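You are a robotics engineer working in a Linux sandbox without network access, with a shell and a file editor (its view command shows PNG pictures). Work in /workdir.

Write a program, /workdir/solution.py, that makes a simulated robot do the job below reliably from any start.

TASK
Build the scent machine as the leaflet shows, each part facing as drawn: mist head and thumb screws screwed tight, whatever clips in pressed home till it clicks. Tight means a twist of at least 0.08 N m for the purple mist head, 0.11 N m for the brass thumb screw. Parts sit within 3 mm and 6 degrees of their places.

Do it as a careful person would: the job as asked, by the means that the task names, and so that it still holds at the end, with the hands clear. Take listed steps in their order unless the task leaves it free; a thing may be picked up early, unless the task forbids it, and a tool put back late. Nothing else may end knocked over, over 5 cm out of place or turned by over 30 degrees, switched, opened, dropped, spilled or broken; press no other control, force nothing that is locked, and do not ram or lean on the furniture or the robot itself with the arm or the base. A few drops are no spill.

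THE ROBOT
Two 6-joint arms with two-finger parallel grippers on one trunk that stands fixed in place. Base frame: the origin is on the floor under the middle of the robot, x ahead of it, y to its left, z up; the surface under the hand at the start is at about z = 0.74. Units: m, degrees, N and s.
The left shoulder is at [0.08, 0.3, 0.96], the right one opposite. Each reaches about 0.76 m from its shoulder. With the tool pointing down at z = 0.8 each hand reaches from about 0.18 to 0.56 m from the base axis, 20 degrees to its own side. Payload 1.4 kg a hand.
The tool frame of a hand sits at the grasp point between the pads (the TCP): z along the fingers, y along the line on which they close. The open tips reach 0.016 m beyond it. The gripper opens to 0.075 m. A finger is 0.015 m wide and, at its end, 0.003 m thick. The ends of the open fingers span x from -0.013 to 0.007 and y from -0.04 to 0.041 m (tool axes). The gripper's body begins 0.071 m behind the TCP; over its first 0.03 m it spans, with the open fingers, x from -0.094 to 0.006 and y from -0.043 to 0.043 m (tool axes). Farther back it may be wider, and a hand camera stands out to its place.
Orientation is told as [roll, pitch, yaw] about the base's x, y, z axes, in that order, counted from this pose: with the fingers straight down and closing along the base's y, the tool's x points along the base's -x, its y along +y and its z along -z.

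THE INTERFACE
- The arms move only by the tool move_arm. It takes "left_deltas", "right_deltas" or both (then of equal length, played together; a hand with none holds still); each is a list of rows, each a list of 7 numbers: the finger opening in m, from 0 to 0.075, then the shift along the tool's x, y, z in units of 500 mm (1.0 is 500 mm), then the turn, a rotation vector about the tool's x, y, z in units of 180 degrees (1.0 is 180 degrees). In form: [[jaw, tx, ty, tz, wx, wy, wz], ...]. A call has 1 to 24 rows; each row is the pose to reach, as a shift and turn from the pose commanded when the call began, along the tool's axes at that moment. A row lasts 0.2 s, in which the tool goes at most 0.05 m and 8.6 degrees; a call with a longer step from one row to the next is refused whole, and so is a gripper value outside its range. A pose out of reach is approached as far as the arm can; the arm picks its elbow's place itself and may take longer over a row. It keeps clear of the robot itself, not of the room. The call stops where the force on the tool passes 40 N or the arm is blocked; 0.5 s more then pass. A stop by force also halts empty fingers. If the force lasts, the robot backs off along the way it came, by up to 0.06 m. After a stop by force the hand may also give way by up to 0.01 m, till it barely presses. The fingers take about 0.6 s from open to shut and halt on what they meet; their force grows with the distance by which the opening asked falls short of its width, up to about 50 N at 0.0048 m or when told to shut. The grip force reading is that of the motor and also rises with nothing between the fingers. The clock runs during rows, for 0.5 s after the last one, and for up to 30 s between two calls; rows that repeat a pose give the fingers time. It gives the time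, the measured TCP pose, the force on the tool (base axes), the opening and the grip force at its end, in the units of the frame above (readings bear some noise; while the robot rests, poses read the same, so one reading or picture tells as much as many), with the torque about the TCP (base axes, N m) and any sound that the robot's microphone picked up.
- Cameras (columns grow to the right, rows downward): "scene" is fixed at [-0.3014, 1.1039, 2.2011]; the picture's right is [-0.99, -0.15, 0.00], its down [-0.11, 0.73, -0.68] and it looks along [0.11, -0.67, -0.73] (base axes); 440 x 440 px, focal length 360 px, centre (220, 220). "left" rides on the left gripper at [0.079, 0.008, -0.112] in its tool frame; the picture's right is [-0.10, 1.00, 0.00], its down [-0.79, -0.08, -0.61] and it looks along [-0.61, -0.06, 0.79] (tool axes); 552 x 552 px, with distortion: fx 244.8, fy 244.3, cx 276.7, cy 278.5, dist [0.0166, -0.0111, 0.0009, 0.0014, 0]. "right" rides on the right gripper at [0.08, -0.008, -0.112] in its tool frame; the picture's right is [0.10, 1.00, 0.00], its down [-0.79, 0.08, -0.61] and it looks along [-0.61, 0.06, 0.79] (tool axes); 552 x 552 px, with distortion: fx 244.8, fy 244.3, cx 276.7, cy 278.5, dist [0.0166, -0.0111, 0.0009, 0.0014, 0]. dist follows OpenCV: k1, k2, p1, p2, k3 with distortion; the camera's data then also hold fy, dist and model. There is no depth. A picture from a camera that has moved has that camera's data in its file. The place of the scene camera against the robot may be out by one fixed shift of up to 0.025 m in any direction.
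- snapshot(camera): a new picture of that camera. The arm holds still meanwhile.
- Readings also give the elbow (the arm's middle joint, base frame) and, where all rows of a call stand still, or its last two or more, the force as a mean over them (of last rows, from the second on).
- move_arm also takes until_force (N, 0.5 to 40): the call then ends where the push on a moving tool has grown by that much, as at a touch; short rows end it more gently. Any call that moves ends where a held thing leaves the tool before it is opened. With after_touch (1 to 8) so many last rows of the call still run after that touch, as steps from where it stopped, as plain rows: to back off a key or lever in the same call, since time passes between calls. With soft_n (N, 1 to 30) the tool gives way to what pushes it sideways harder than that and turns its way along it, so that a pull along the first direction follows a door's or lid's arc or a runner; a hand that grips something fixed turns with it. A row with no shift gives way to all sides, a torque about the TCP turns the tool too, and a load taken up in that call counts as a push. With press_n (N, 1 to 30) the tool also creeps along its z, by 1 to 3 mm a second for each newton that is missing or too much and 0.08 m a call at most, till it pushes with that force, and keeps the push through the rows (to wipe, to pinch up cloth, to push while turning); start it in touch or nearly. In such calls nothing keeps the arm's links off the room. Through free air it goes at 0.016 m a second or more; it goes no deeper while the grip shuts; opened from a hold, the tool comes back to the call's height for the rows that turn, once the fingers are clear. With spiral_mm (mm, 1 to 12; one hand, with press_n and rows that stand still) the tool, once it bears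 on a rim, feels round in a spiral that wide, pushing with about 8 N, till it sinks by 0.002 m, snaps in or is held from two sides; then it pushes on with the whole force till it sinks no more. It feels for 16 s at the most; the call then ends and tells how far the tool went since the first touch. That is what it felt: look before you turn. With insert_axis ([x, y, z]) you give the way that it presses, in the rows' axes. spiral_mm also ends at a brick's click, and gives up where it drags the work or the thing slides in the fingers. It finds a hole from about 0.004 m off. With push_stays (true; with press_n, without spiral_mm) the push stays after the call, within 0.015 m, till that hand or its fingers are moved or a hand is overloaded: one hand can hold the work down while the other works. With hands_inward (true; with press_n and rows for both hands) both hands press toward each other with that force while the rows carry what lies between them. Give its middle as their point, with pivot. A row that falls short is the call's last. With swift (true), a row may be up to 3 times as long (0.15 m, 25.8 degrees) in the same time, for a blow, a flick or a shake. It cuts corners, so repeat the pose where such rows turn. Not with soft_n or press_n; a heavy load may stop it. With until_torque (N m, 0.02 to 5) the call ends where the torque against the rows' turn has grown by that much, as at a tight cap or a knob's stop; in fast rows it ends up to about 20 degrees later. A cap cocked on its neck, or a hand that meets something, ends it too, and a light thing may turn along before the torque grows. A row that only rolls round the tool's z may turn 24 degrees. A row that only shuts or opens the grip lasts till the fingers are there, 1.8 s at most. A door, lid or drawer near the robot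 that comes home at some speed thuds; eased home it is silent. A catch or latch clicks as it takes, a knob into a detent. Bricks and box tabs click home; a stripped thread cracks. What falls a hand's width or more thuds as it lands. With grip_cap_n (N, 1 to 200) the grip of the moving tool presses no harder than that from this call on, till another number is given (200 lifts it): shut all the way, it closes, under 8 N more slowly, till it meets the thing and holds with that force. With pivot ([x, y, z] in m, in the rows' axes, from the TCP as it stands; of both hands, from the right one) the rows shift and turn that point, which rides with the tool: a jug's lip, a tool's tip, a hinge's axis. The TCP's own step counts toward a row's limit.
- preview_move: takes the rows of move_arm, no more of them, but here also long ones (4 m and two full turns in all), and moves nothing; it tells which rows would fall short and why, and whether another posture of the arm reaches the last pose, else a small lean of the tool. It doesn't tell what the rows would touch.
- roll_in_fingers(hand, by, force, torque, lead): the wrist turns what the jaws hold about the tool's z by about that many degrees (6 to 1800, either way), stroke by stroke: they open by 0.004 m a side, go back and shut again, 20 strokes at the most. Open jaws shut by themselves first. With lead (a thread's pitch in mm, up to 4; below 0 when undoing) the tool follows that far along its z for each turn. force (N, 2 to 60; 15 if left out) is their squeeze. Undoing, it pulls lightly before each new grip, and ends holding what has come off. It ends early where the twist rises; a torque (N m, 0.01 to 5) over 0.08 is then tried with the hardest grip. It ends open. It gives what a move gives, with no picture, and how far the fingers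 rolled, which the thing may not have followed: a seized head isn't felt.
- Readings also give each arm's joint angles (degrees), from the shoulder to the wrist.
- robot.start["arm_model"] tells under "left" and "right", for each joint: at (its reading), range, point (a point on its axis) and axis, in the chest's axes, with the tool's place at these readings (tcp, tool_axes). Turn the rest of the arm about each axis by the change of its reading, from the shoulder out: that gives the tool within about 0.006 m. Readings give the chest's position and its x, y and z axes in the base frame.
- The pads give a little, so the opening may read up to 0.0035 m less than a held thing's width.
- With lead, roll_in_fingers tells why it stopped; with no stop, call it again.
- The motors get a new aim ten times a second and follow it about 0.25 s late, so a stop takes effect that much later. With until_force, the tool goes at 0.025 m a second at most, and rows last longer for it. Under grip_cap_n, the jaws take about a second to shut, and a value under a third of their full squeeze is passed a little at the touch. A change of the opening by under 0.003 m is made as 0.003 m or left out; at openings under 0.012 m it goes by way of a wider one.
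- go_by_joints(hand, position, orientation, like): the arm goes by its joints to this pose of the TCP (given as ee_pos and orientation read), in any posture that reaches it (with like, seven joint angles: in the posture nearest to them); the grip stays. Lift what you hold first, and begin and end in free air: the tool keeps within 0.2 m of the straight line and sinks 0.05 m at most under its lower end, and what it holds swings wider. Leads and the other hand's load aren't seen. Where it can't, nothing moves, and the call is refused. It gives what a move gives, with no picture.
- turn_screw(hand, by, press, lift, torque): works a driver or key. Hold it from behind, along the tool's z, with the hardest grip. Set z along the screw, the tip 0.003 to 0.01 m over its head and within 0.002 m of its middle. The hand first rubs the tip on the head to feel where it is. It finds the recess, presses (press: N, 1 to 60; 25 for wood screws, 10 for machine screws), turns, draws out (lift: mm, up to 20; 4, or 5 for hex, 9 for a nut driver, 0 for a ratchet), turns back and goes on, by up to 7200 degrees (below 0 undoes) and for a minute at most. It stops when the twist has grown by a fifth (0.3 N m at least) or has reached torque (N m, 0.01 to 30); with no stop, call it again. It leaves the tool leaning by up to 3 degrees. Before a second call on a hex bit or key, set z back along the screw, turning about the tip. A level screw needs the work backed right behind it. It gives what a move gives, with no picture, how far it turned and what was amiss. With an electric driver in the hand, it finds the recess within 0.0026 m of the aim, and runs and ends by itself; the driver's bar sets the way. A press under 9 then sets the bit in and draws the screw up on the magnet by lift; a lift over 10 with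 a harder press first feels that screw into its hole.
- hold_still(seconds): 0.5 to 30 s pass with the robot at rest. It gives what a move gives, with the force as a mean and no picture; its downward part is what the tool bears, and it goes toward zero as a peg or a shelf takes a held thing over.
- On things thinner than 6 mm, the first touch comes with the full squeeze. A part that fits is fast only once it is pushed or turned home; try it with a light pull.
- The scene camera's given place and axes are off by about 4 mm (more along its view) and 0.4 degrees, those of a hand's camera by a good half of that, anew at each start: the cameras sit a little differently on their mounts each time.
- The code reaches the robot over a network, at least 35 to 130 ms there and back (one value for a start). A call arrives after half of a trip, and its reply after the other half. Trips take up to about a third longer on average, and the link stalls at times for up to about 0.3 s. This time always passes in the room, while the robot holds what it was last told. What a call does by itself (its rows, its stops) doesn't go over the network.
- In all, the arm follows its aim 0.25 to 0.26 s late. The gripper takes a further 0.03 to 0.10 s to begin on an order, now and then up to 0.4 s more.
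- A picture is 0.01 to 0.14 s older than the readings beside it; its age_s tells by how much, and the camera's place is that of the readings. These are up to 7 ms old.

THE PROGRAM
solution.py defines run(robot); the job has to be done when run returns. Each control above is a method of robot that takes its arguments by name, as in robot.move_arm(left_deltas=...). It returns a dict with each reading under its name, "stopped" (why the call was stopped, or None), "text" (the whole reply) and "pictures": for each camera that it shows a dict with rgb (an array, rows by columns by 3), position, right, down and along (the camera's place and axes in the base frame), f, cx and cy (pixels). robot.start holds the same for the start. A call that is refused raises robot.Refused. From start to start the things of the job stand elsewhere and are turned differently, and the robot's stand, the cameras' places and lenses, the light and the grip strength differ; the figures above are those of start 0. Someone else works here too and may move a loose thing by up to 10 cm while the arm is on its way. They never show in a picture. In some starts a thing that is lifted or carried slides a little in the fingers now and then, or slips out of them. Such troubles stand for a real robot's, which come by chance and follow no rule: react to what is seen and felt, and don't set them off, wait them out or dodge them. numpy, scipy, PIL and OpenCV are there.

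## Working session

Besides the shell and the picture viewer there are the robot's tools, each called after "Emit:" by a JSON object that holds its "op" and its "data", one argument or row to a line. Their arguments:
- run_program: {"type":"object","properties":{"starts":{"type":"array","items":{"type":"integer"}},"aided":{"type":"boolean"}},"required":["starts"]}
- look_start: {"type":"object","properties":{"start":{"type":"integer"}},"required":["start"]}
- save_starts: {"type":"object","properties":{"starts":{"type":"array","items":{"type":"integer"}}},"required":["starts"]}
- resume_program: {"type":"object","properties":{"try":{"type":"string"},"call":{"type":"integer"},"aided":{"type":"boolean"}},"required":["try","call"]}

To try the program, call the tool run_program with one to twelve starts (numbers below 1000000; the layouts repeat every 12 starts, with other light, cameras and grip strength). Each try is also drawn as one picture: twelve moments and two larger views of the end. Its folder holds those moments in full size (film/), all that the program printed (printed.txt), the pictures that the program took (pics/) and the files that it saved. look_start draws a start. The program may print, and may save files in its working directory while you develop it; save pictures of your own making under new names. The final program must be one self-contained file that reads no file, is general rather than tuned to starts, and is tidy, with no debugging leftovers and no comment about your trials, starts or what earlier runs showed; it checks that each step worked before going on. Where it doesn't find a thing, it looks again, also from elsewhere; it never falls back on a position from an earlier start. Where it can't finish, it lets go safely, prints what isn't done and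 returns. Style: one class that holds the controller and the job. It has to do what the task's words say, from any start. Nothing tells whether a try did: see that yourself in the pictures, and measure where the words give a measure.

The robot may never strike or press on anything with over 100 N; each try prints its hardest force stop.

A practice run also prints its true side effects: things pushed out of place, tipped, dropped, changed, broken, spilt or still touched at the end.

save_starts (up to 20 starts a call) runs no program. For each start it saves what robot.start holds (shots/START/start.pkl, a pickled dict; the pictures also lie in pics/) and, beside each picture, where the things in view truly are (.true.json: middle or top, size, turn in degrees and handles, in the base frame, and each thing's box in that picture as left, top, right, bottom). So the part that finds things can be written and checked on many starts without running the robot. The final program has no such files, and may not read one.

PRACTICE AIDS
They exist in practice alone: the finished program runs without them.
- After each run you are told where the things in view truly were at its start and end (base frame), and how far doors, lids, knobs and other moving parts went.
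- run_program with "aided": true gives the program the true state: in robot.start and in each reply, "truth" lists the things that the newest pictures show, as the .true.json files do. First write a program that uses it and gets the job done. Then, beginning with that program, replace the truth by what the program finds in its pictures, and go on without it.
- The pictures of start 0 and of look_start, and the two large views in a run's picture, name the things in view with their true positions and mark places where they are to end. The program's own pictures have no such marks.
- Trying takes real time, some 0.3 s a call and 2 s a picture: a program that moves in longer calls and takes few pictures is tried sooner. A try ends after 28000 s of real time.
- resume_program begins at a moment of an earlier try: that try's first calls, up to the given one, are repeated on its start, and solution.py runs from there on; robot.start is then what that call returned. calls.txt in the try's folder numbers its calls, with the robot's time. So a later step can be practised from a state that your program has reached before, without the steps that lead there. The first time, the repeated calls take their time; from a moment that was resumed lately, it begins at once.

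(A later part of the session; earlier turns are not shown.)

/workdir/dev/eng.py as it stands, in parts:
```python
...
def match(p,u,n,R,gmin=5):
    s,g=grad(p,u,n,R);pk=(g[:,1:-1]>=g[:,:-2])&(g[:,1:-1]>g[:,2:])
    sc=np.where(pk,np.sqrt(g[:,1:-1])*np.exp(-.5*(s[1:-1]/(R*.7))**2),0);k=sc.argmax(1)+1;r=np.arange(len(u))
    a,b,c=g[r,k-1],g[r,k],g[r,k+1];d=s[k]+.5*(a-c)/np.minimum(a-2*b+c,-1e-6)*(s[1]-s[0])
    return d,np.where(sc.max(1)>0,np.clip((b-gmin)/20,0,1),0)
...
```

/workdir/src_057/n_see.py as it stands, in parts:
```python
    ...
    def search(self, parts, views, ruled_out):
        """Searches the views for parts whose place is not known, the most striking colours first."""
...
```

View /workdir/pics/m.png

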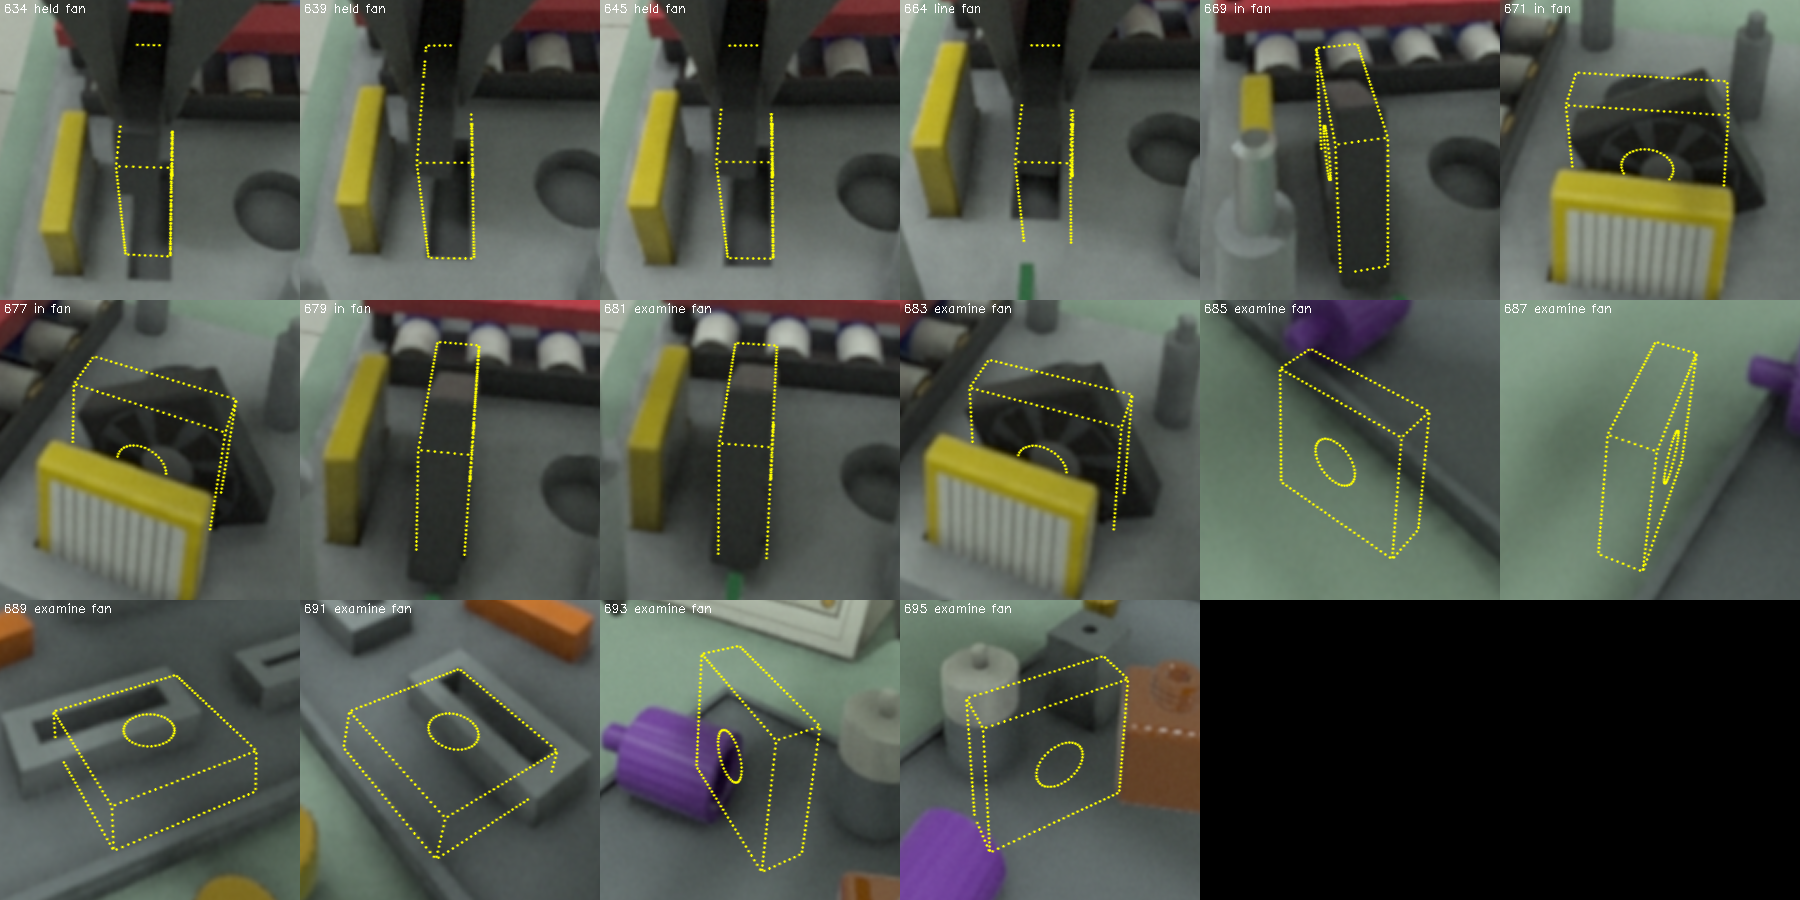

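```bash
cd /workdir; python3 dev/lg.py 057_start96 560 626 'settled|anchor|register|bear|vote|spot|rose|  held|by machine' | cut -c1-150 | head -40; grep -n "def judge" -A200 src/n_see.py | cut -d- -f2- | sed -n 1,150p
```

```text
561 HELD fan slid 0.8 [ 4.3 -1.4 1.8 0.9 7.6 -0.4]
569 HELD fan 0.7 [ 0.5 -0.1 -1.7 0.4 0.2 -0.3]
574 TRUE(ch) fan [-12.6 -23.2 39. ] yaw 179 tilt 10.0
577 lift [ 1.7 1.1 10.4]
577 lift [ 1.7 1.1 10.4]
577 lift [ 1.7 0.3 11.3]
583 dip -1 [ 1.9 -2.5 13.0 -6.0 -0.3 -0.4]
586 slid [ 1.3 -1.7 13.0 -6.0 -0.0 0.0]
587 slid [-0.0 7.0 14.1 -7.7 -0.1 -0.3]
588 slid [ 1.0 6.1 12.5 -1.1 -0.5 -0.1]
591 lift [ 2. 5.2 11.9]
592 lift [ 1.8 5.4 13.2]
597 HELD fan 0.7 [-1.9 0.4 -1.0 0.1 -4.1 0.0]
602 HELD fan slid 0.7 [ 5.3 -0.7 2.6 0.8 0.0 -1.0]
610 HELD fan slid 0.7 [ 2.5 -0.8 -0.3 0.5 0.7 -0.4]
615 TRUE(ch) fan [-19.5 -24.3 43. ] yaw 177 tilt 11.0
617 lift [ 0.9 -0.4 11.5]
617 lift [ 0.9 -0.4 11.5]
617 lift [ 0.9 -0.7 11.8]
623 dip -1 [-0.5 -1.8 11.3 -5.9 0.0 -0.0]
626 slid [ 0.1 -2.9 11.2 -6.3 0.1 0.1]
176:    def judge(self, part, views, T, cov, prior=None):
        """Fits a part's edges, starting at T, and rates the result by edges and colours together."""
        others = [t for t in self.others(part) if apart(t.T, T)[0] < t.shape.radius + 150]
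        pairs = [(view, part.shape, np.eye(4), others) for view in views]
        fit = fit_edges(pairs, T, cov, prior=prior, slack=0.2 if views[0].T is views[-1].T else 0.8)
        fit.likeness = likeness(views, part.shape, fit.T[None], others)[0]
        fit.merit = fit.support + min(0.6 * fit.likeness, 0.6 * fit.support + 0.1)
        return fit

    def refit(self, part, views, T, cov):
        """The best of several fits of a part that is believed at T with this covariance."""
        def surprise(poses):
            off = step_between(T, poses)
            return 0.006 * (off @ inv(cov) * off).sum(-1)

        coloured = climb(lambda poses: likeness(views, part.shape, poses) - surprise(poses),
                         np.array([T] * 3), cov, self.rng, 6)[0]
        drawn = nudged(T, self.rng.multivariate_normal(np.zeros(6), cov, 6))
        fits = [self.judge(part, views, start, cov, T) for start in (T, *coloured, *drawn)]
        return max(fits, key=lambda fit: fit.merit - surprise(fit.T))

    def fit_about(self, part, views, point, ground):
        """The resting pose in which a part best explains what the views show around a point of its colour."""
        def score(T):
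            return likeness(views, part.shape, T) - 0.03 * unrest(ground, part.kind, T)

        def best_of(turns, count, cov, rounds):
            turns = np.repeat(turns, 1 + 300 // len(turns), 0)
            within = self.rng.normal(size=(len(turns), 3)) * (1 + 0.3 * np.abs(part.shape.corners).max(0))
            T = at(*point) @ turns @ at(*(within - colour_middle(part.shape)).T)
            for _ in range(2):
                T = at(*np.outer(-ray / ray[2], np.clip(gap_over(ground.narrow, apply(T, hull)), -25, 25))) @ T
            return climb(score, T[np.argsort(-score(T))[:count]], cov, self.rng, rounds, 20)

        def tried(T, cov):
            fit = self.judge(part, views, T, cov)
            fit.merit -= 0.03 * unrest(ground, part.kind, fit.T)
            fit.rank = fit.merit - oddness(part.kind, fit.T)
            return fit

        ray = unit(np.sum([unit(view.T[:3, 3] - point) for view in views], 0) + [0, 0, 0.3])
        hull, yaws, far = hull_points(part.kind), about("z", np.arange(0, 360, 10)), 1 + part.shape.radius / 8
        square = [best_of(yaws @ turn, 4, spread([far, far, 1], [0, 0, 10]), 5) for turn in RESTING[part.kind]]
        top = max(scores.max() for _, scores in square)
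        if top < 0.06:
            return None
        turns = nudged(np.eye(4), np.c_[np.zeros((900, 3)), Rotation.random(900, self.rng).as_rotvec(True)])
        T, scores = best_of(turns, 8, spread([4, 4, 3], 14), 4)
        T = np.r_[T, [poses[scores.argmax()] for poses, scores in square]]
        T, scores = climb(score, T, spread(2, 8), self.rng, 5, 24)
        flat, free = spread([3, 3, 1.5], [1, 1, 8]), spread([3, 3, 2], 8)
        fits = [tried(T[k], free) for k in np.argsort(-scores)[:4]]
        fits += [tried(poses[k], flat) for n, (poses, scores) in enumerate(square)
                 for k in np.argsort(-scores)[:2] if scores[k] > 0.6 * top or n == 0]
        if part.kind == "nozzle":
            fits.append(tried(at(*point[:2], height(ground.narrow, point) + 9.5), flat))
        best = max(fits, key=lambda fit: fit.rank)
        if best.merit > 0.4:
            starts = nudged(best.T, np.outer([0, 0, 0, 90, 180, 270], [0, 0, 0, 0, 0, 1]))
            starts = np.r_[starts[3:], at(z=[-4, -8, -12]) @ best.T,
                           climb(score, starts, spread([far, far, 2], [3, 3, 8]), self.rng, 6, 30)[0]]
            fits += [tried(T, spread([3, 3, 2], 5)) for T in starts]
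        return max(fits, key=lambda fit: fit.rank)

    def search(self, parts, views, ruled_out):
        """Searches the views for parts whose place is not known, the most striking colours first."""
        grid = np.stack(np.mgrid[260:820:4, -700:700:4], -1)
        ground = self.ground()
        heights = height(ground.narrow, grid)[..., None] + np.array([7.0, 18, 31, 43])
        points = np.stack(np.broadcast_arrays(grid[..., :1], grid[..., 1:], heights), -1).astype("f4")
        inside = height(widened(self.table, 6), grid)[..., None]
        boards = [t for t in self.others() if t.kind == "leaflet"]
        views = [without(view, boards) for view in views]
        bulky, spots = [t for t in self.others() if t.kind in HEAVY], []
        for view in views:
            pixels, depth = project(view, points)
            spots.append((pixel_index(view.free, pixels), (1e5 / np.maximum(depth, 200) ** 2).astype("f2"),
                          np.float32(0.3) + np.float32(0.7) * without(view, bulky).free))
        for kind in sorted({part.kind for part in parts}, key=list(SHAPES).index):
            wanted, colour = [part for part in parts if part.kind == kind], main_colour(SHAPES[kind])
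            rest = [without(view, self.others(), CONFUSED.get(colour, [colour])) for view in views]
            votes, weights = 0.0, 1.0
            for view, (k, weight, open_ground) in zip(rest, spots):
                weight = weight * view.free.take(k)
                votes, weights = votes + weight * (signs_of(kind, view) * open_ground).take(k), weights + weight
            blur = 0.3 if kind == "nozzle" else min(SHAPES[kind].radius / 20, 1.5)
            votes = cv2.GaussianBlur((votes / weights).astype("f4"), (0, 0), blur) * inside
            found, ground = [], self.ground()
            for _ in range(len(wanted) + 11):
                k = np.unravel_index(votes.argmax(), votes.shape)
                if votes[k] < 0.04 or sum(fit.merit > SURE for fit in found) >= len(wanted):
                    break
                point, shown, vote = points[k].astype(float), self.seeing(points[k], rest, wanted[0]), votes[k]
                self.note("vote", votes[k])  #DBG
                votes[norm(grid - point[:2], axis=-1) < 18] = 0
                fit = self.fit_about(wanted[0], shown, point, ground) if shown else None
                self.note("spot", kind, point, len(shown), fit and (fit.T[:3, 3], round(fit.support, 2), round(fit.likeness, 2)))  #DBG
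                known = [other.T for other in found] + [T for what, T in ruled_out if what == kind]
                if fit and fit.merit > POSSIBLE and all(apart(fit.T, T)[0] > 10 for T in known):
                    fit.T, fit.rank = right_way_up(kind, shown, fit.T), fit.rank + vote / 2
                    found.append(fit)
                    near = (norm(grid - fit.T[:2, 3], axis=-1) < 70) & (fit.merit > LIKELY)
                    near[near] = (depth_in(SHAPES[kind], apply(inv(fit.T), points[near])) > -8).any(-1)
                    votes[near] = 0
                    if len(wanted) > 1 and fit.merit > LIKELY:
                        rest = [without(view, [SimpleNamespace(shape=SHAPES[kind], T=fit.T)]) for view in rest]
            for part, fit in zip(wanted, sorted(found, key=lambda fit: -fit.rank)):
                part.T, part.merit = fit.T, fit.merit
                part.fit = fit  #DBG

    def anchor(self, view):
        """Corrects a view's pose, and its arm's, by the things that stand still; tells whether they fit the view."""
        tool = view.T @ inv(self.mount[view.hand])
        pairs = [(view, t.shape, inv(tool) @ t.T, self.others(t)) for t in self.marks]
        fit = fit_edges(pairs, tool, spread(1.2, 0.25), (4, 3, 2, 1.5))
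        self.note("anchor", view.hand, fit.support, fit.count, step_between(tool, tool @ inv(fit.T) @ tool))  #DBG
        if fit.support > 0.45 and fit.count > 80:
            self.drift[view.hand], view.T = (tool @ inv(fit.T) @ T for T in (self.drift[view.hand], view.T))
        return fit.support > 0.45 or fit.count < 300

    def note(self, *words):  #DBG
        pass  #DBG
    def picture(self, *words):  #DBG
        pass  #DBG
    def save(self, *words):  #DBG
        pass  #DBG
    def true(self, *words):  #DBG
        pass  #DBG
```

```bash
cd /workdir; sed -n 60,97p src/b_shapes.py; grep -n "^def " src/d_search.py; grep -n "def oddness" -A16 src/*.py | cut -d- -f3-; grep -n "^WHOLE_TABLE\|^OVERVIEW\|^MAP_\|^SURE\|^LIKELY\|^POSSIBLE" -A1 src/*.py | cut -c1-220
```

```text
    "filter": solid([box(40, 8, -20, 20, "yellow"), box(33, 8.2, -16.5, 16.5, "white")]),
    "screw": solid([cylinder(4.8, -12, 1, "brass"), cylinder(20, 1, 12, "brass")]),
    "wheel": solid([cylinder(22, -7, 7, "black")]),
    "pump": solid([cylinder(27, -25, 0, None), cylinder(27, 0, 17, "white"), cylinder(6, 17, 25, "white")]),
    "tube": solid([cylinder(5.6, -23.5, 15, "white"), cylinder(14, 15, 23.5, "white")]),
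    "fan": solid(placed(UPRIGHT, [box(40, 40, -6, 6, "black"), cylinder(13.6, -6.1, 6.1, "pale")])),
    "nozzle": solid([cylinder(22, -9.5, 1.5, None), cylinder(22, 1.5, 9.5, "white", top=10), disc(5, 9.5, "black")]),
}
# The ways in which each part can rest square on a flat top, the usual one first.
RESTING = {kind: about("x", [0, 90]) for kind in ("bottle", "pump", "nozzle", "filter", "fan", "wheel")} | {
    "strap": about("y", [0, 90]), "cell": about("y", [0, 90, 270]), "card": about("x", [90, 270, 0]),
    "bridge": about("x", [0]), "mist head": about("x", [90, 0, 180]), "screw": about("x", [0, 90, 180]),
    "tube": about("x", [0, 90, 180])}
COVER_TO_TRAY = at(y=-69)  # the kit comes with the cover on the back half of the parts tray
LANDMARKS = ("chassis", "parts tray", "fittings tray")
HEAVY = "chassis", "cover"

# Sections through a finger, from the tip back: z, the span in x, and the span in y beyond half the opening.
FINGER = [(16, -4.5, 6.1, 0, 2.7), (5.6, -15.7, 5.7, 0.25, 5), (-8.4, -27.9, 4.9, 0.9, 8),
          (-28.4, -46.4, 5.2, 2.4, 16), (-50.4, -77.2, 4.9, 3.5, 25.4), (-58, -98, 5, 3.5, 28), (-72, -98, 5, 0, 28)]


def finger_pieces(jaw, sections=len(FINGER)):
    pieces = []
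    for s in (-1, 1):
        rings = np.array([rectangle(x0, x1, *sorted((s * (jaw / 2 + y0), s * (jaw / 2 + y1))), z)
                          for z, x0, x1, y0, y1 in FINGER[:sections]])
        pieces += [prism(rings[0] - [0, 0, 0.9], rings[0], None)]
        pieces += [prism(back, front, None, rims=False) for front, back in zip(rings, rings[1:])]
    return pieces


HAND_BODY = [box(102, 88, -104, -70, None, -44), cylinder(70, -205, -104, None, -44),
             box(80, 30, -150, -122, None, 30), *placed(at(79, 0, -112) @ about("y", -37.7), [box(26, 44, -26, 2, None)])]
ONE_FINGER, BODY = solid(finger_pieces(0)[len(FINGER):], 20), solid(HAND_BODY, 20)
JAW_OPEN = 75.0


28:def colour_table():
47:def table_gain(rgb):
58:def make_view(picture, gain, T):
72:def outline_mask(view, pieces, T, margin):
85:def without(view, things, colours=COLOURS):
94:def directions(count=160):
100:def templates(shape):
126:def main_colour(shape):
130:def colour_middle(shape):
135:def likeness(views, shape, T, others=None):
155:def climb(score, T, cov, rng, rounds=8, tries=40):
166:def lined_up(view, shape, T, cov, others, rng):
190:def holes_side(views, T):
206:def neck_side(views, T):
218:def spout_side(views, T):
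230:def pleats_way(views, T):
242:def chips_side(views, T):
248:def right_way_up(kind, views, T, up=(0, 0, 1)):
255:def dips_in(image, size):
262:def signs_of(kind, view):
276:def calibrate(errors, sightings, mounts):
src/e_plan.py:55:def oddness(kind, T):
    """How unusual it is for a part to lie at T."""
    up = T[2, :3]
    square = [np.abs(SYMMETRY[kind][:, :3, :3] @ turn[2, :3] - up).max(1).min() < 0.1 for turn in RESTING[kind]]
    tumbled = 0.1 - 0.07 * any(square) + (kind in ("bottle", "pump", "nozzle")) * (0.1 + 0.3 * (up[2] < -0.5))
    return tumbled * (not square[0]) + 0.25 * (T[2, 3] > 70)


@lru_cache
def hand_skin():
    """Points on the shut gripper, near its tips and farther back; a fourth number tells which finger each is on."""
    tips, shanks = finger_pieces(0, 3), finger_pieces(0)
    near = skin(tips, 3.5)
    far = skin([piece for piece in shanks if piece.corners[..., 2].max() < -8], 9)
    body = skin(HAND_BODY, 16)
    return (np.c_[near, np.where(near[:, 1] < 0, -1, 1)],
            np.r_[np.c_[far, np.sign(far[:, 1])], np.c_[body, np.zeros(len(body))]])
src/d_search.py:23:SURE, LIKELY, POSSIBLE = 1.0, 0.6, 0.45  # merits of a fit
src/d_search.py-24-INNER, OUTER = 64, 48  # template points within and just around an outline
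--
src/e_plan.py:3:MAP_CORNER, MAP_SIZE = np.array([150.0, -800.0]), (900, 1600)  # one cell a millimetre
src/e_plan.py-4-BATCH = 400  # so many poses are tested at a time
--
src/m_class.py:5:OVERVIEW = [(370, 470, 220, 10, 20), (470, 380, 200, 75, 10), (545, 320, 190, 0, 25), (380, 290, 235, 0, 15),
src/m_class.py-6-            (450, 280, 200, -75, 10), (500, 90, 200, -15, 22), (370, 120, 215, -25, 12), (420, 110, 170, -70, 30)]
src/m_class.py:7:WHOLE_TABLE = [(x, y) for x in (375, 505, 635) for y in np.arange(-585, 600, 130)]
src/m_class.py-8-HEADROOM = 55  # kept free on the way, for parts that lie where they are not expected
```

```bash
cd /workdir; cat > /tmp/fn.py <<'EOF'
import sys,glob,re
kind,k=sys.argv[1],int(sys.argv[2])
for r in sys.argv[3:]:
  for d in sorted(glob.glob('/workdir/runs/%s_*'%r)):
    L=open(d+'/log.txt').read()
    m=re.search(r'STEP %d %s(.*?)(DONE|$)'%(k,kind),L,re.S)
    if not m:continue
    out=[]
    for l in m.group(1).split('\n'):
        t=re.match(r'  plan %s (\S+) .*? (\d+)\.\d+ \[.*tilts (\d+)\S* (\d+)'%kind,l)
        if t:out.append('P%s w%s t%s/%s'%t.groups())
        t=re.match(r'  handover .* (\d+)\.\d+$',l)
        if t:out.append('H'+t.group(1))
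        t=re.match(r'  HELD .* slid (\S+) \[(.*)\]',l)
        if t:out.append('slid(%s)'%','.join('%.0f'%float(x) for x in t.group(2).split()[0:5:2]))
        t=re.match(r'  TRUE\(ch\) %s \[(.*?)\] yaw \S+ tilt (\S+)'%kind,l)
        if t:out.append('|%s t%s'%(','.join('%.0f'%float(x) for x in t.group(1).split()),t.group(2)[:-2]))
        if l.startswith('  dip'):out.append('d')
        if 'TROUBLE' in l:out.append('!'+l[14:40])
    print(d[-11:].replace('start',''),' '.join(out)[:200])
EOF
python3 /tmp/fn.py fan 7 051 053 057;  python3 dev/lg.py 057_start96 540 612 '.' 
```

```text
051_77 |-5,-21,43 t1 d |-6,-21,44 t2 d |-7,-21,44 t4 d |-9,-21,24 t0
051_79 |-3,-22,43 t1 d |-5,-22,42 t2 |-7,-23,24 t0
051_82 |-6,-22,44 t1 |-7,-22,24 t0
051_83 |-9,-25,44 t2 |-8,-22,24 t0
051_84 |-6,-22,44 t1 d |-8,-22,24 t0
051_85 slid(1,1,-1) |-10,-23,38 t2 d |-10,-23,40 t4 |-9,-22,24 t0
051_86 |-3,-21,44 t1 d |-5,-23,44 t3 d |-8,-22,24 t0
053_87 slid(1,4,0) |-8,-21,36 t7 d |-10,-22,38 t5 d slid(-1,1,13) |-7,-21,37 t20 d |-7,-21,40 t19 d |-11,-21,28 t12 !fan does not sit in its pl |-11,-21,28 t12 |-6,-23,43 t0 d |-8,-22,24 t0
053_88 |-5,-23,43 t0 d |-8,-23,24 t0
053_89 |-4,-22,43 t1 d |-9,-22,24 t0
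053_90 |-4,-23,43 t1 d |-7,-23,24 t0
053_91 slid(-3,-1,1) slid(1,2,-0) |-4,-21,42 t2 d |-9,-22,24 t0
053_92 |-4,-21,41 t1 d |-8,-21,24 t0
053_94 |-7,-22,46 t1 |-8,-21,24 t0
053_95 !fan is not where it was  |-8,-25,44 t179 d |-7,-22,24 t180
57_100 slid(2,1,-1) |-10,-27,37 t4 d |-8,-22,24 t0
57_101 |-3,-22,43 t1 d |-8,-22,24 t0
57_102 |-5,-21,44 t1 d |-5,-21,44 t1 |-8,-22,24 t0
57_103 |-3,-22,44 t2 d |-8,-22,24 t0
57_105 |-9,-22,38 t0 |-9,-22,24 t0
057_96 slid(4,2,8) |-13,-23,39 t10 d slid(5,3,0) slid(3,-0,1) |-20,-24,43 t11 d slid(5,1,5) |-26,-23,45 t16 d |-3,-22,31 t60 !fan does not sit in its pl |-3,-22,31 t60 !fan is not to be found  !fan is not to
057_97 |-7,-21,47 t1 d |-8,-22,24 t0
057_98 |-4,-21,43 t1 d |-8,-22,24 t0
057_99 !fingers shut to 43 mm on t slid(-0,4,0) |-7,-20,44 t2 d |-8,-22,24 t0
```

View /workdir/pics/m.png

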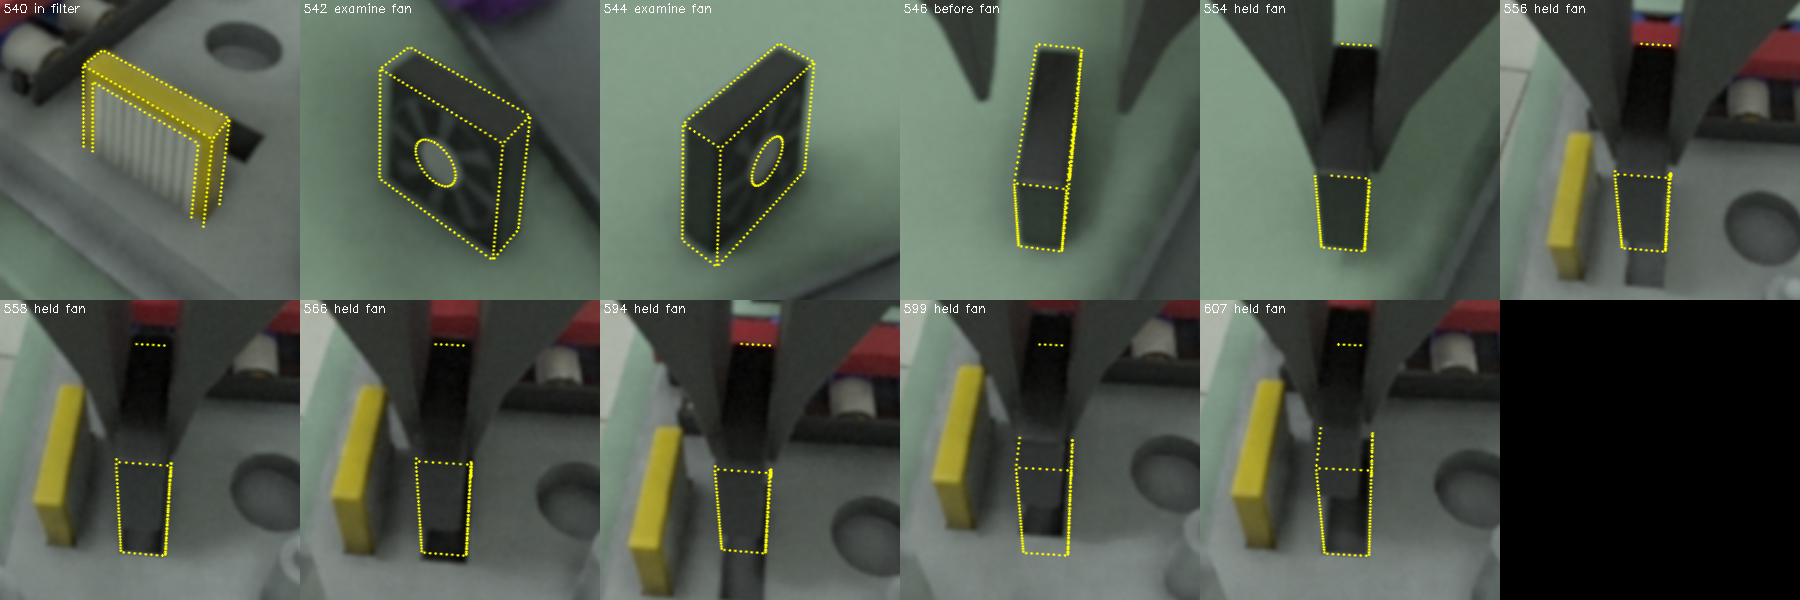

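```bash
cd /workdir; python3 dev/lg.py 057_start105 790 975 'settled|anchor|register|vote|spot|rose|  held|by machine|raised' | cut -c1-170 | head -90; python3 /tmp/fn.py "mist head" 12 051 053 057
```

```text
793 HELD bridge 1.1 [-1.3 0.4 -0.6 -0.7 0.8 -0.3]
798 TRUE(ch) bridge [ 7.7 17.1 64. ] yaw 179 tilt 1.0
801 bear 7 [-0.6 -0.8 -0.9 -0.1 0.1 -0.0]
801 lift [-0.9 -0.9 4.9]
#802 t1296 r {n6, press_n: 7, spiral_mm: 6} F[0.2, 2.8, 10.1] w13.3 g50 the right went: [0.0012, 0.0007, -0.0004]
802 lift [ 1.2 -2.1 4.3]
804 lift [0.2 1.1 6.2]
806 HELD bridge 1.1 [-1.3 0.2 -0.4 -0.4 0.8 -0.3]
808 HELD bridge 1.1 [-1.3 0.2 -0.5 -0.5 0.9 -0.5]
814 HELD bridge 1.1 [-1.2 0.2 -0.8 -0.6 0.9 -0.5]
818 TRUE(ch) bridge [ 5.6 18.1 69. ] yaw 179 tilt 1.0
824 bear 7 [-1.1 0.4 -0. 0.2 0.0 0.0]
824 lift [-1.1 0.5 -2.6 ]
825 bear 13 [-0.9 -0.2 -1.9 -0.1 0.2 0.0]
#826 t1319 r {n6} F[1.0, 0.1, 18.1] w13.3 g50 heard: snap
826 bear 19 [-1.8 0.3 -4.1 -0.1 0.3 0.0]
833 is_in bridge 1.30 0.86 [ 0.17 0.13 -0.3 0.24 -1.4 -0.68]
833 TRUE(ch) bridge [ 5.6 18.1 54. ] yaw 179 tilt 0.0
833 DONE 11 bridge
833 CHECKPOINT s12 call 833 clock 1330 real 1140 cpu 166
833 STEP 12 mist head
837 examine mist head 1.21 0.72 [ 1.48 -1.47 -1.12 3. -2.06 -0.48]
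837 anew (1.21, 0.7, ([ 1.49, -1.53, -1.15, 4.02, -3.22, -0.5]))
837 plan mist head 6.2 right 1 30.0 [ 5.3 0. -17.8 ] tilts 29.0 120.0 z 64.0 [inf, inf, inf, 20.5, 6.3]
839 before mist head 1.03 0.71 [-0.43 2.57 0.1 1.32 0.89 0.73]
#845 t1349 r {n2, grip_cap_n: 45} F[1.5, -0.3, 0.9] w28.6 g50
847 HELD mist head 0.8 [-1. 0.1 -0.7 -0.2 -0.2 -0.6]
847 handover 2.3 [400. 50. 150.] [ 0. 0.8 -0.5 ] [ 0.0 -0.7 -0.6] 30.00
852 HELD mist head 0.9 [-1.4 0.2 -1.2 -0.3 -0.1 -0.7]
854 before mist head 1.09 0.64 [-0.94 -6.94 0.04 -0.24 2.24 -3.44]
#858 t1372 l {n2, grip_cap_n: 45} F[-0.7, 1.1, -1.1] w28.6 g50
866 HELD mist head slid 1.2 [-3.2 -0.1 3.2 0.2 -1.5 0.1]
868 HELD mist head 1.2 [-0.4 -0.0 0.3 -0.0 -0.7 0.0]
870 HELD mist head 1.2 [-0.6 -0.0 0.6 -0.0 -0.4 0.1]
874 HELD mist head 1.3 [-0.8 -0.0 1. -0.0 -0.4 0.1]
874 TRUE(ch) mist head [65.6 22.1 89. ] yaw -32 tilt 1.0
878 bear 7 [-3.5 4.0 -8.8 1.0 1.0 0.0]
878 lift [-1.8 1.3 3.3]
879 in line mist head [-1.8 1.3 3.3 0.4 0.5 0.0]
886 is_in mist head 0.26 0.21 [-0.73 1.24 14.28 -1.46 -1.62 0. ]
886 TROUBLE the mist head does not sit in its place
894 is_in mist head 0.26 0.23 [ 1.97 0.23 4.1 10.66 -0.8 0. ]
899 examine mist head 0.18 0.18 [-1.97 3.54 1.53 4.82 -3.64 -0.18]
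899 anew None
903 examine mist head 1.13 0.67 [-0.67 3.24 0.2 -1.62 -0.27 0.42]
903 anew (1.17, 0.7, ([ -1.36, 2.7 , 0.61, -178.73, 6.18, -1.1]))
903 plan mist head 7.2 right 1 30.0 [ 6.6 0. -15.6] tilts 14.9 100.0 z 64.0 [inf, 28.8, inf, 20.3, 13.0, 7.3]
905 before mist head 1.14 0.65 [ 0.74 -0.08 -1.41 0.27 -2.5 3.15]
#912 t1455 r {n2, grip_cap_n: 45} F[0.4, 0.7, 6.8] w29.9 g51
914 HELD mist head 0.9 [-0.5 -0.0 0.5 0.0 -1.5 0.2]
914 handover 3.1 [460. 50. 150.] [ 0.2 0.6 -0.7] [ 0.2 -0.7 -0.5] 30.00
921 HELD mist head slid 0.9 [-0.9 0.1 1.0 0.1 6.2 -0.5]
923 before mist head 0.98 0.57 [-0.58 -9.58 -1.74 1.27 -2.54 1.49]
#927 t1478 l {n2, grip_cap_n: 45} F[-0.5, 1.4, 0.0] w28.9 g50
932 HELD mist head 1.2 [-0.3 -0.0 -0.3 0.5 -0.0 -0.2]
934 HELD mist head 1.1 [-0.5 -0.0 -0.2 0.3 1.2 -0.2]
936 HELD mist head 1.2 [-0.7 -0.1 0.2 0.3 2.7 -0.1]
942 HELD mist head 1.2 [-0.9 -0.1 0.5 0.3 2.9 -0.1]
945 TRUE(ch) mist head [65.6 23.1 88. ] yaw -105 tilt 0.0
949 bear 7 [-3.5 2.8 -8.1 0.9 1.0 -0.0]
949 lift [-3.1 1.3 5.4]
950 in line mist head [-3.1 1.3 5.4 0.6 0.7 -0.0]
957 is_in mist head 0.19 0.19 [ 0.56 -0.58 9.9 -1.63 1.46 0. ]
957 TROUBLE the mist head does not sit in its place
965 is_in mist head 0.19 0.19 [ 0.09 0.81 -0.41 3.05 2.64 0. ]
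970 examine mist head 0.14 0.14 [-0.72 -4.35 0.52 -2.38 2.03 -0.52]
970 anew None
051_77 P5.14 w30 t9/100 H30 slid(-5,4,-1) |64,22,91 t2 |68,25,70 t0 |68,25,64 t0
051_79 P3.68 w30 t49/40 |66,25,94 t2 |43,29,58 t118 !mist head does not sit in  |43,29,58 t118 P3.66 w30 t16/110 slid(-1,-2,16) H30 slid(-4,5,-2) |65,23,95 t2 |67,24,70 t0 |67,25,64 t0
051_82 P6.49 w30 t34/120 H30 |66,22,91 t0 |69,25,70 t0 |68,25,64 t0
051_83 P5.79 w30 t41/50 |67,24,88 t0 |68,25,70 t0 |68,25,64 t0
051_84 P3.71 w30 t49/40 |67,25,89 t3 |68,25,70 t0 |68,25,64 t0
051_85 P5.25 w30 t48/40 |68,25,90 t4 |68,25,70 t0 |68,25,64 t0
051_86 P16.29 w47 t51/90 H30 H30 slid(-5,8,-0) |68,23,85 t0 |68,24,70 t0 |68,25,64 t0
053_87 P3.65 w30 t48/40 |67,25,90 t3 |67,24,70 t0 |67,25,64 t0
053_88 P5.12 w30 t33/60 |68,25,89 t3 |67,25,70 t0 |67,26,64 t0
053_89 P5.50 w30 t30/60 slid(-5,4,-2) |72,26,93 t1 |69,25,70 t0 |68,25,64 t0
053_90 P4.58 w30 t29/120 H30 |70,25,92 t1 |68,25,70 t0 |68,25,64 t0
053_91 P4.00 w30 t49/40 |69,26,93 t2 |68,25,70 t0 |67,26,64 t0
053_92 P4.83 w30 t40/130 H30 slid(-1,6,-2) |68,25,86 t2 |68,26,70 t0 |68,25,64 t0
053_94 P6.25 w30 t29/120 H30 |67,23,90 t0 |67,25,70 t0 |68,25,64 t0
053_95 P4.55 w30 t50/40 |69,24,90 t3 |67,25,70 t0 |69,24,64 t0
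57_100 P4.08 w30 t38/50 |68,27,91 t0 |67,26,70 t0 |68,25,64 t0
57_101 P5.81 w30 t1/90 H30 slid(-1,-4,1) slid(-2,4,2) slid(-2,5,-2) slid(-4,7,0) |63,22,91 t2 |67,25,70 t0 |67,25,64 t0
57_102 P4.70 w30 t33/120 H30 |68,25,88 t1 |68,26,70 t0 |69,25,64 t0
57_105 P6.28 w30 t29/120 H30 slid(-3,3,-2) |66,22,89 t1 !mist head does not sit in  P7.27 w30 t14/100 H30 slid(-1,1,6) |66,23,88 t0 !mist head does not sit in  !mist head is not to be fou !mist head is not t
057_97 P6.40 w30 t32/60 |72,26,89 t2 |68,26,70 t0 |68,25,64 t0
057_98 P11.80 w47 t44/90 H30 slid(-5,6,-4) |66,25,94 t3 |67,25,70 t0 |67,26,64 t0
057_99 P4.08 w30 t51/40 |67,24,90 t0 |67,24,70 t0 |68,24,64 t0
```

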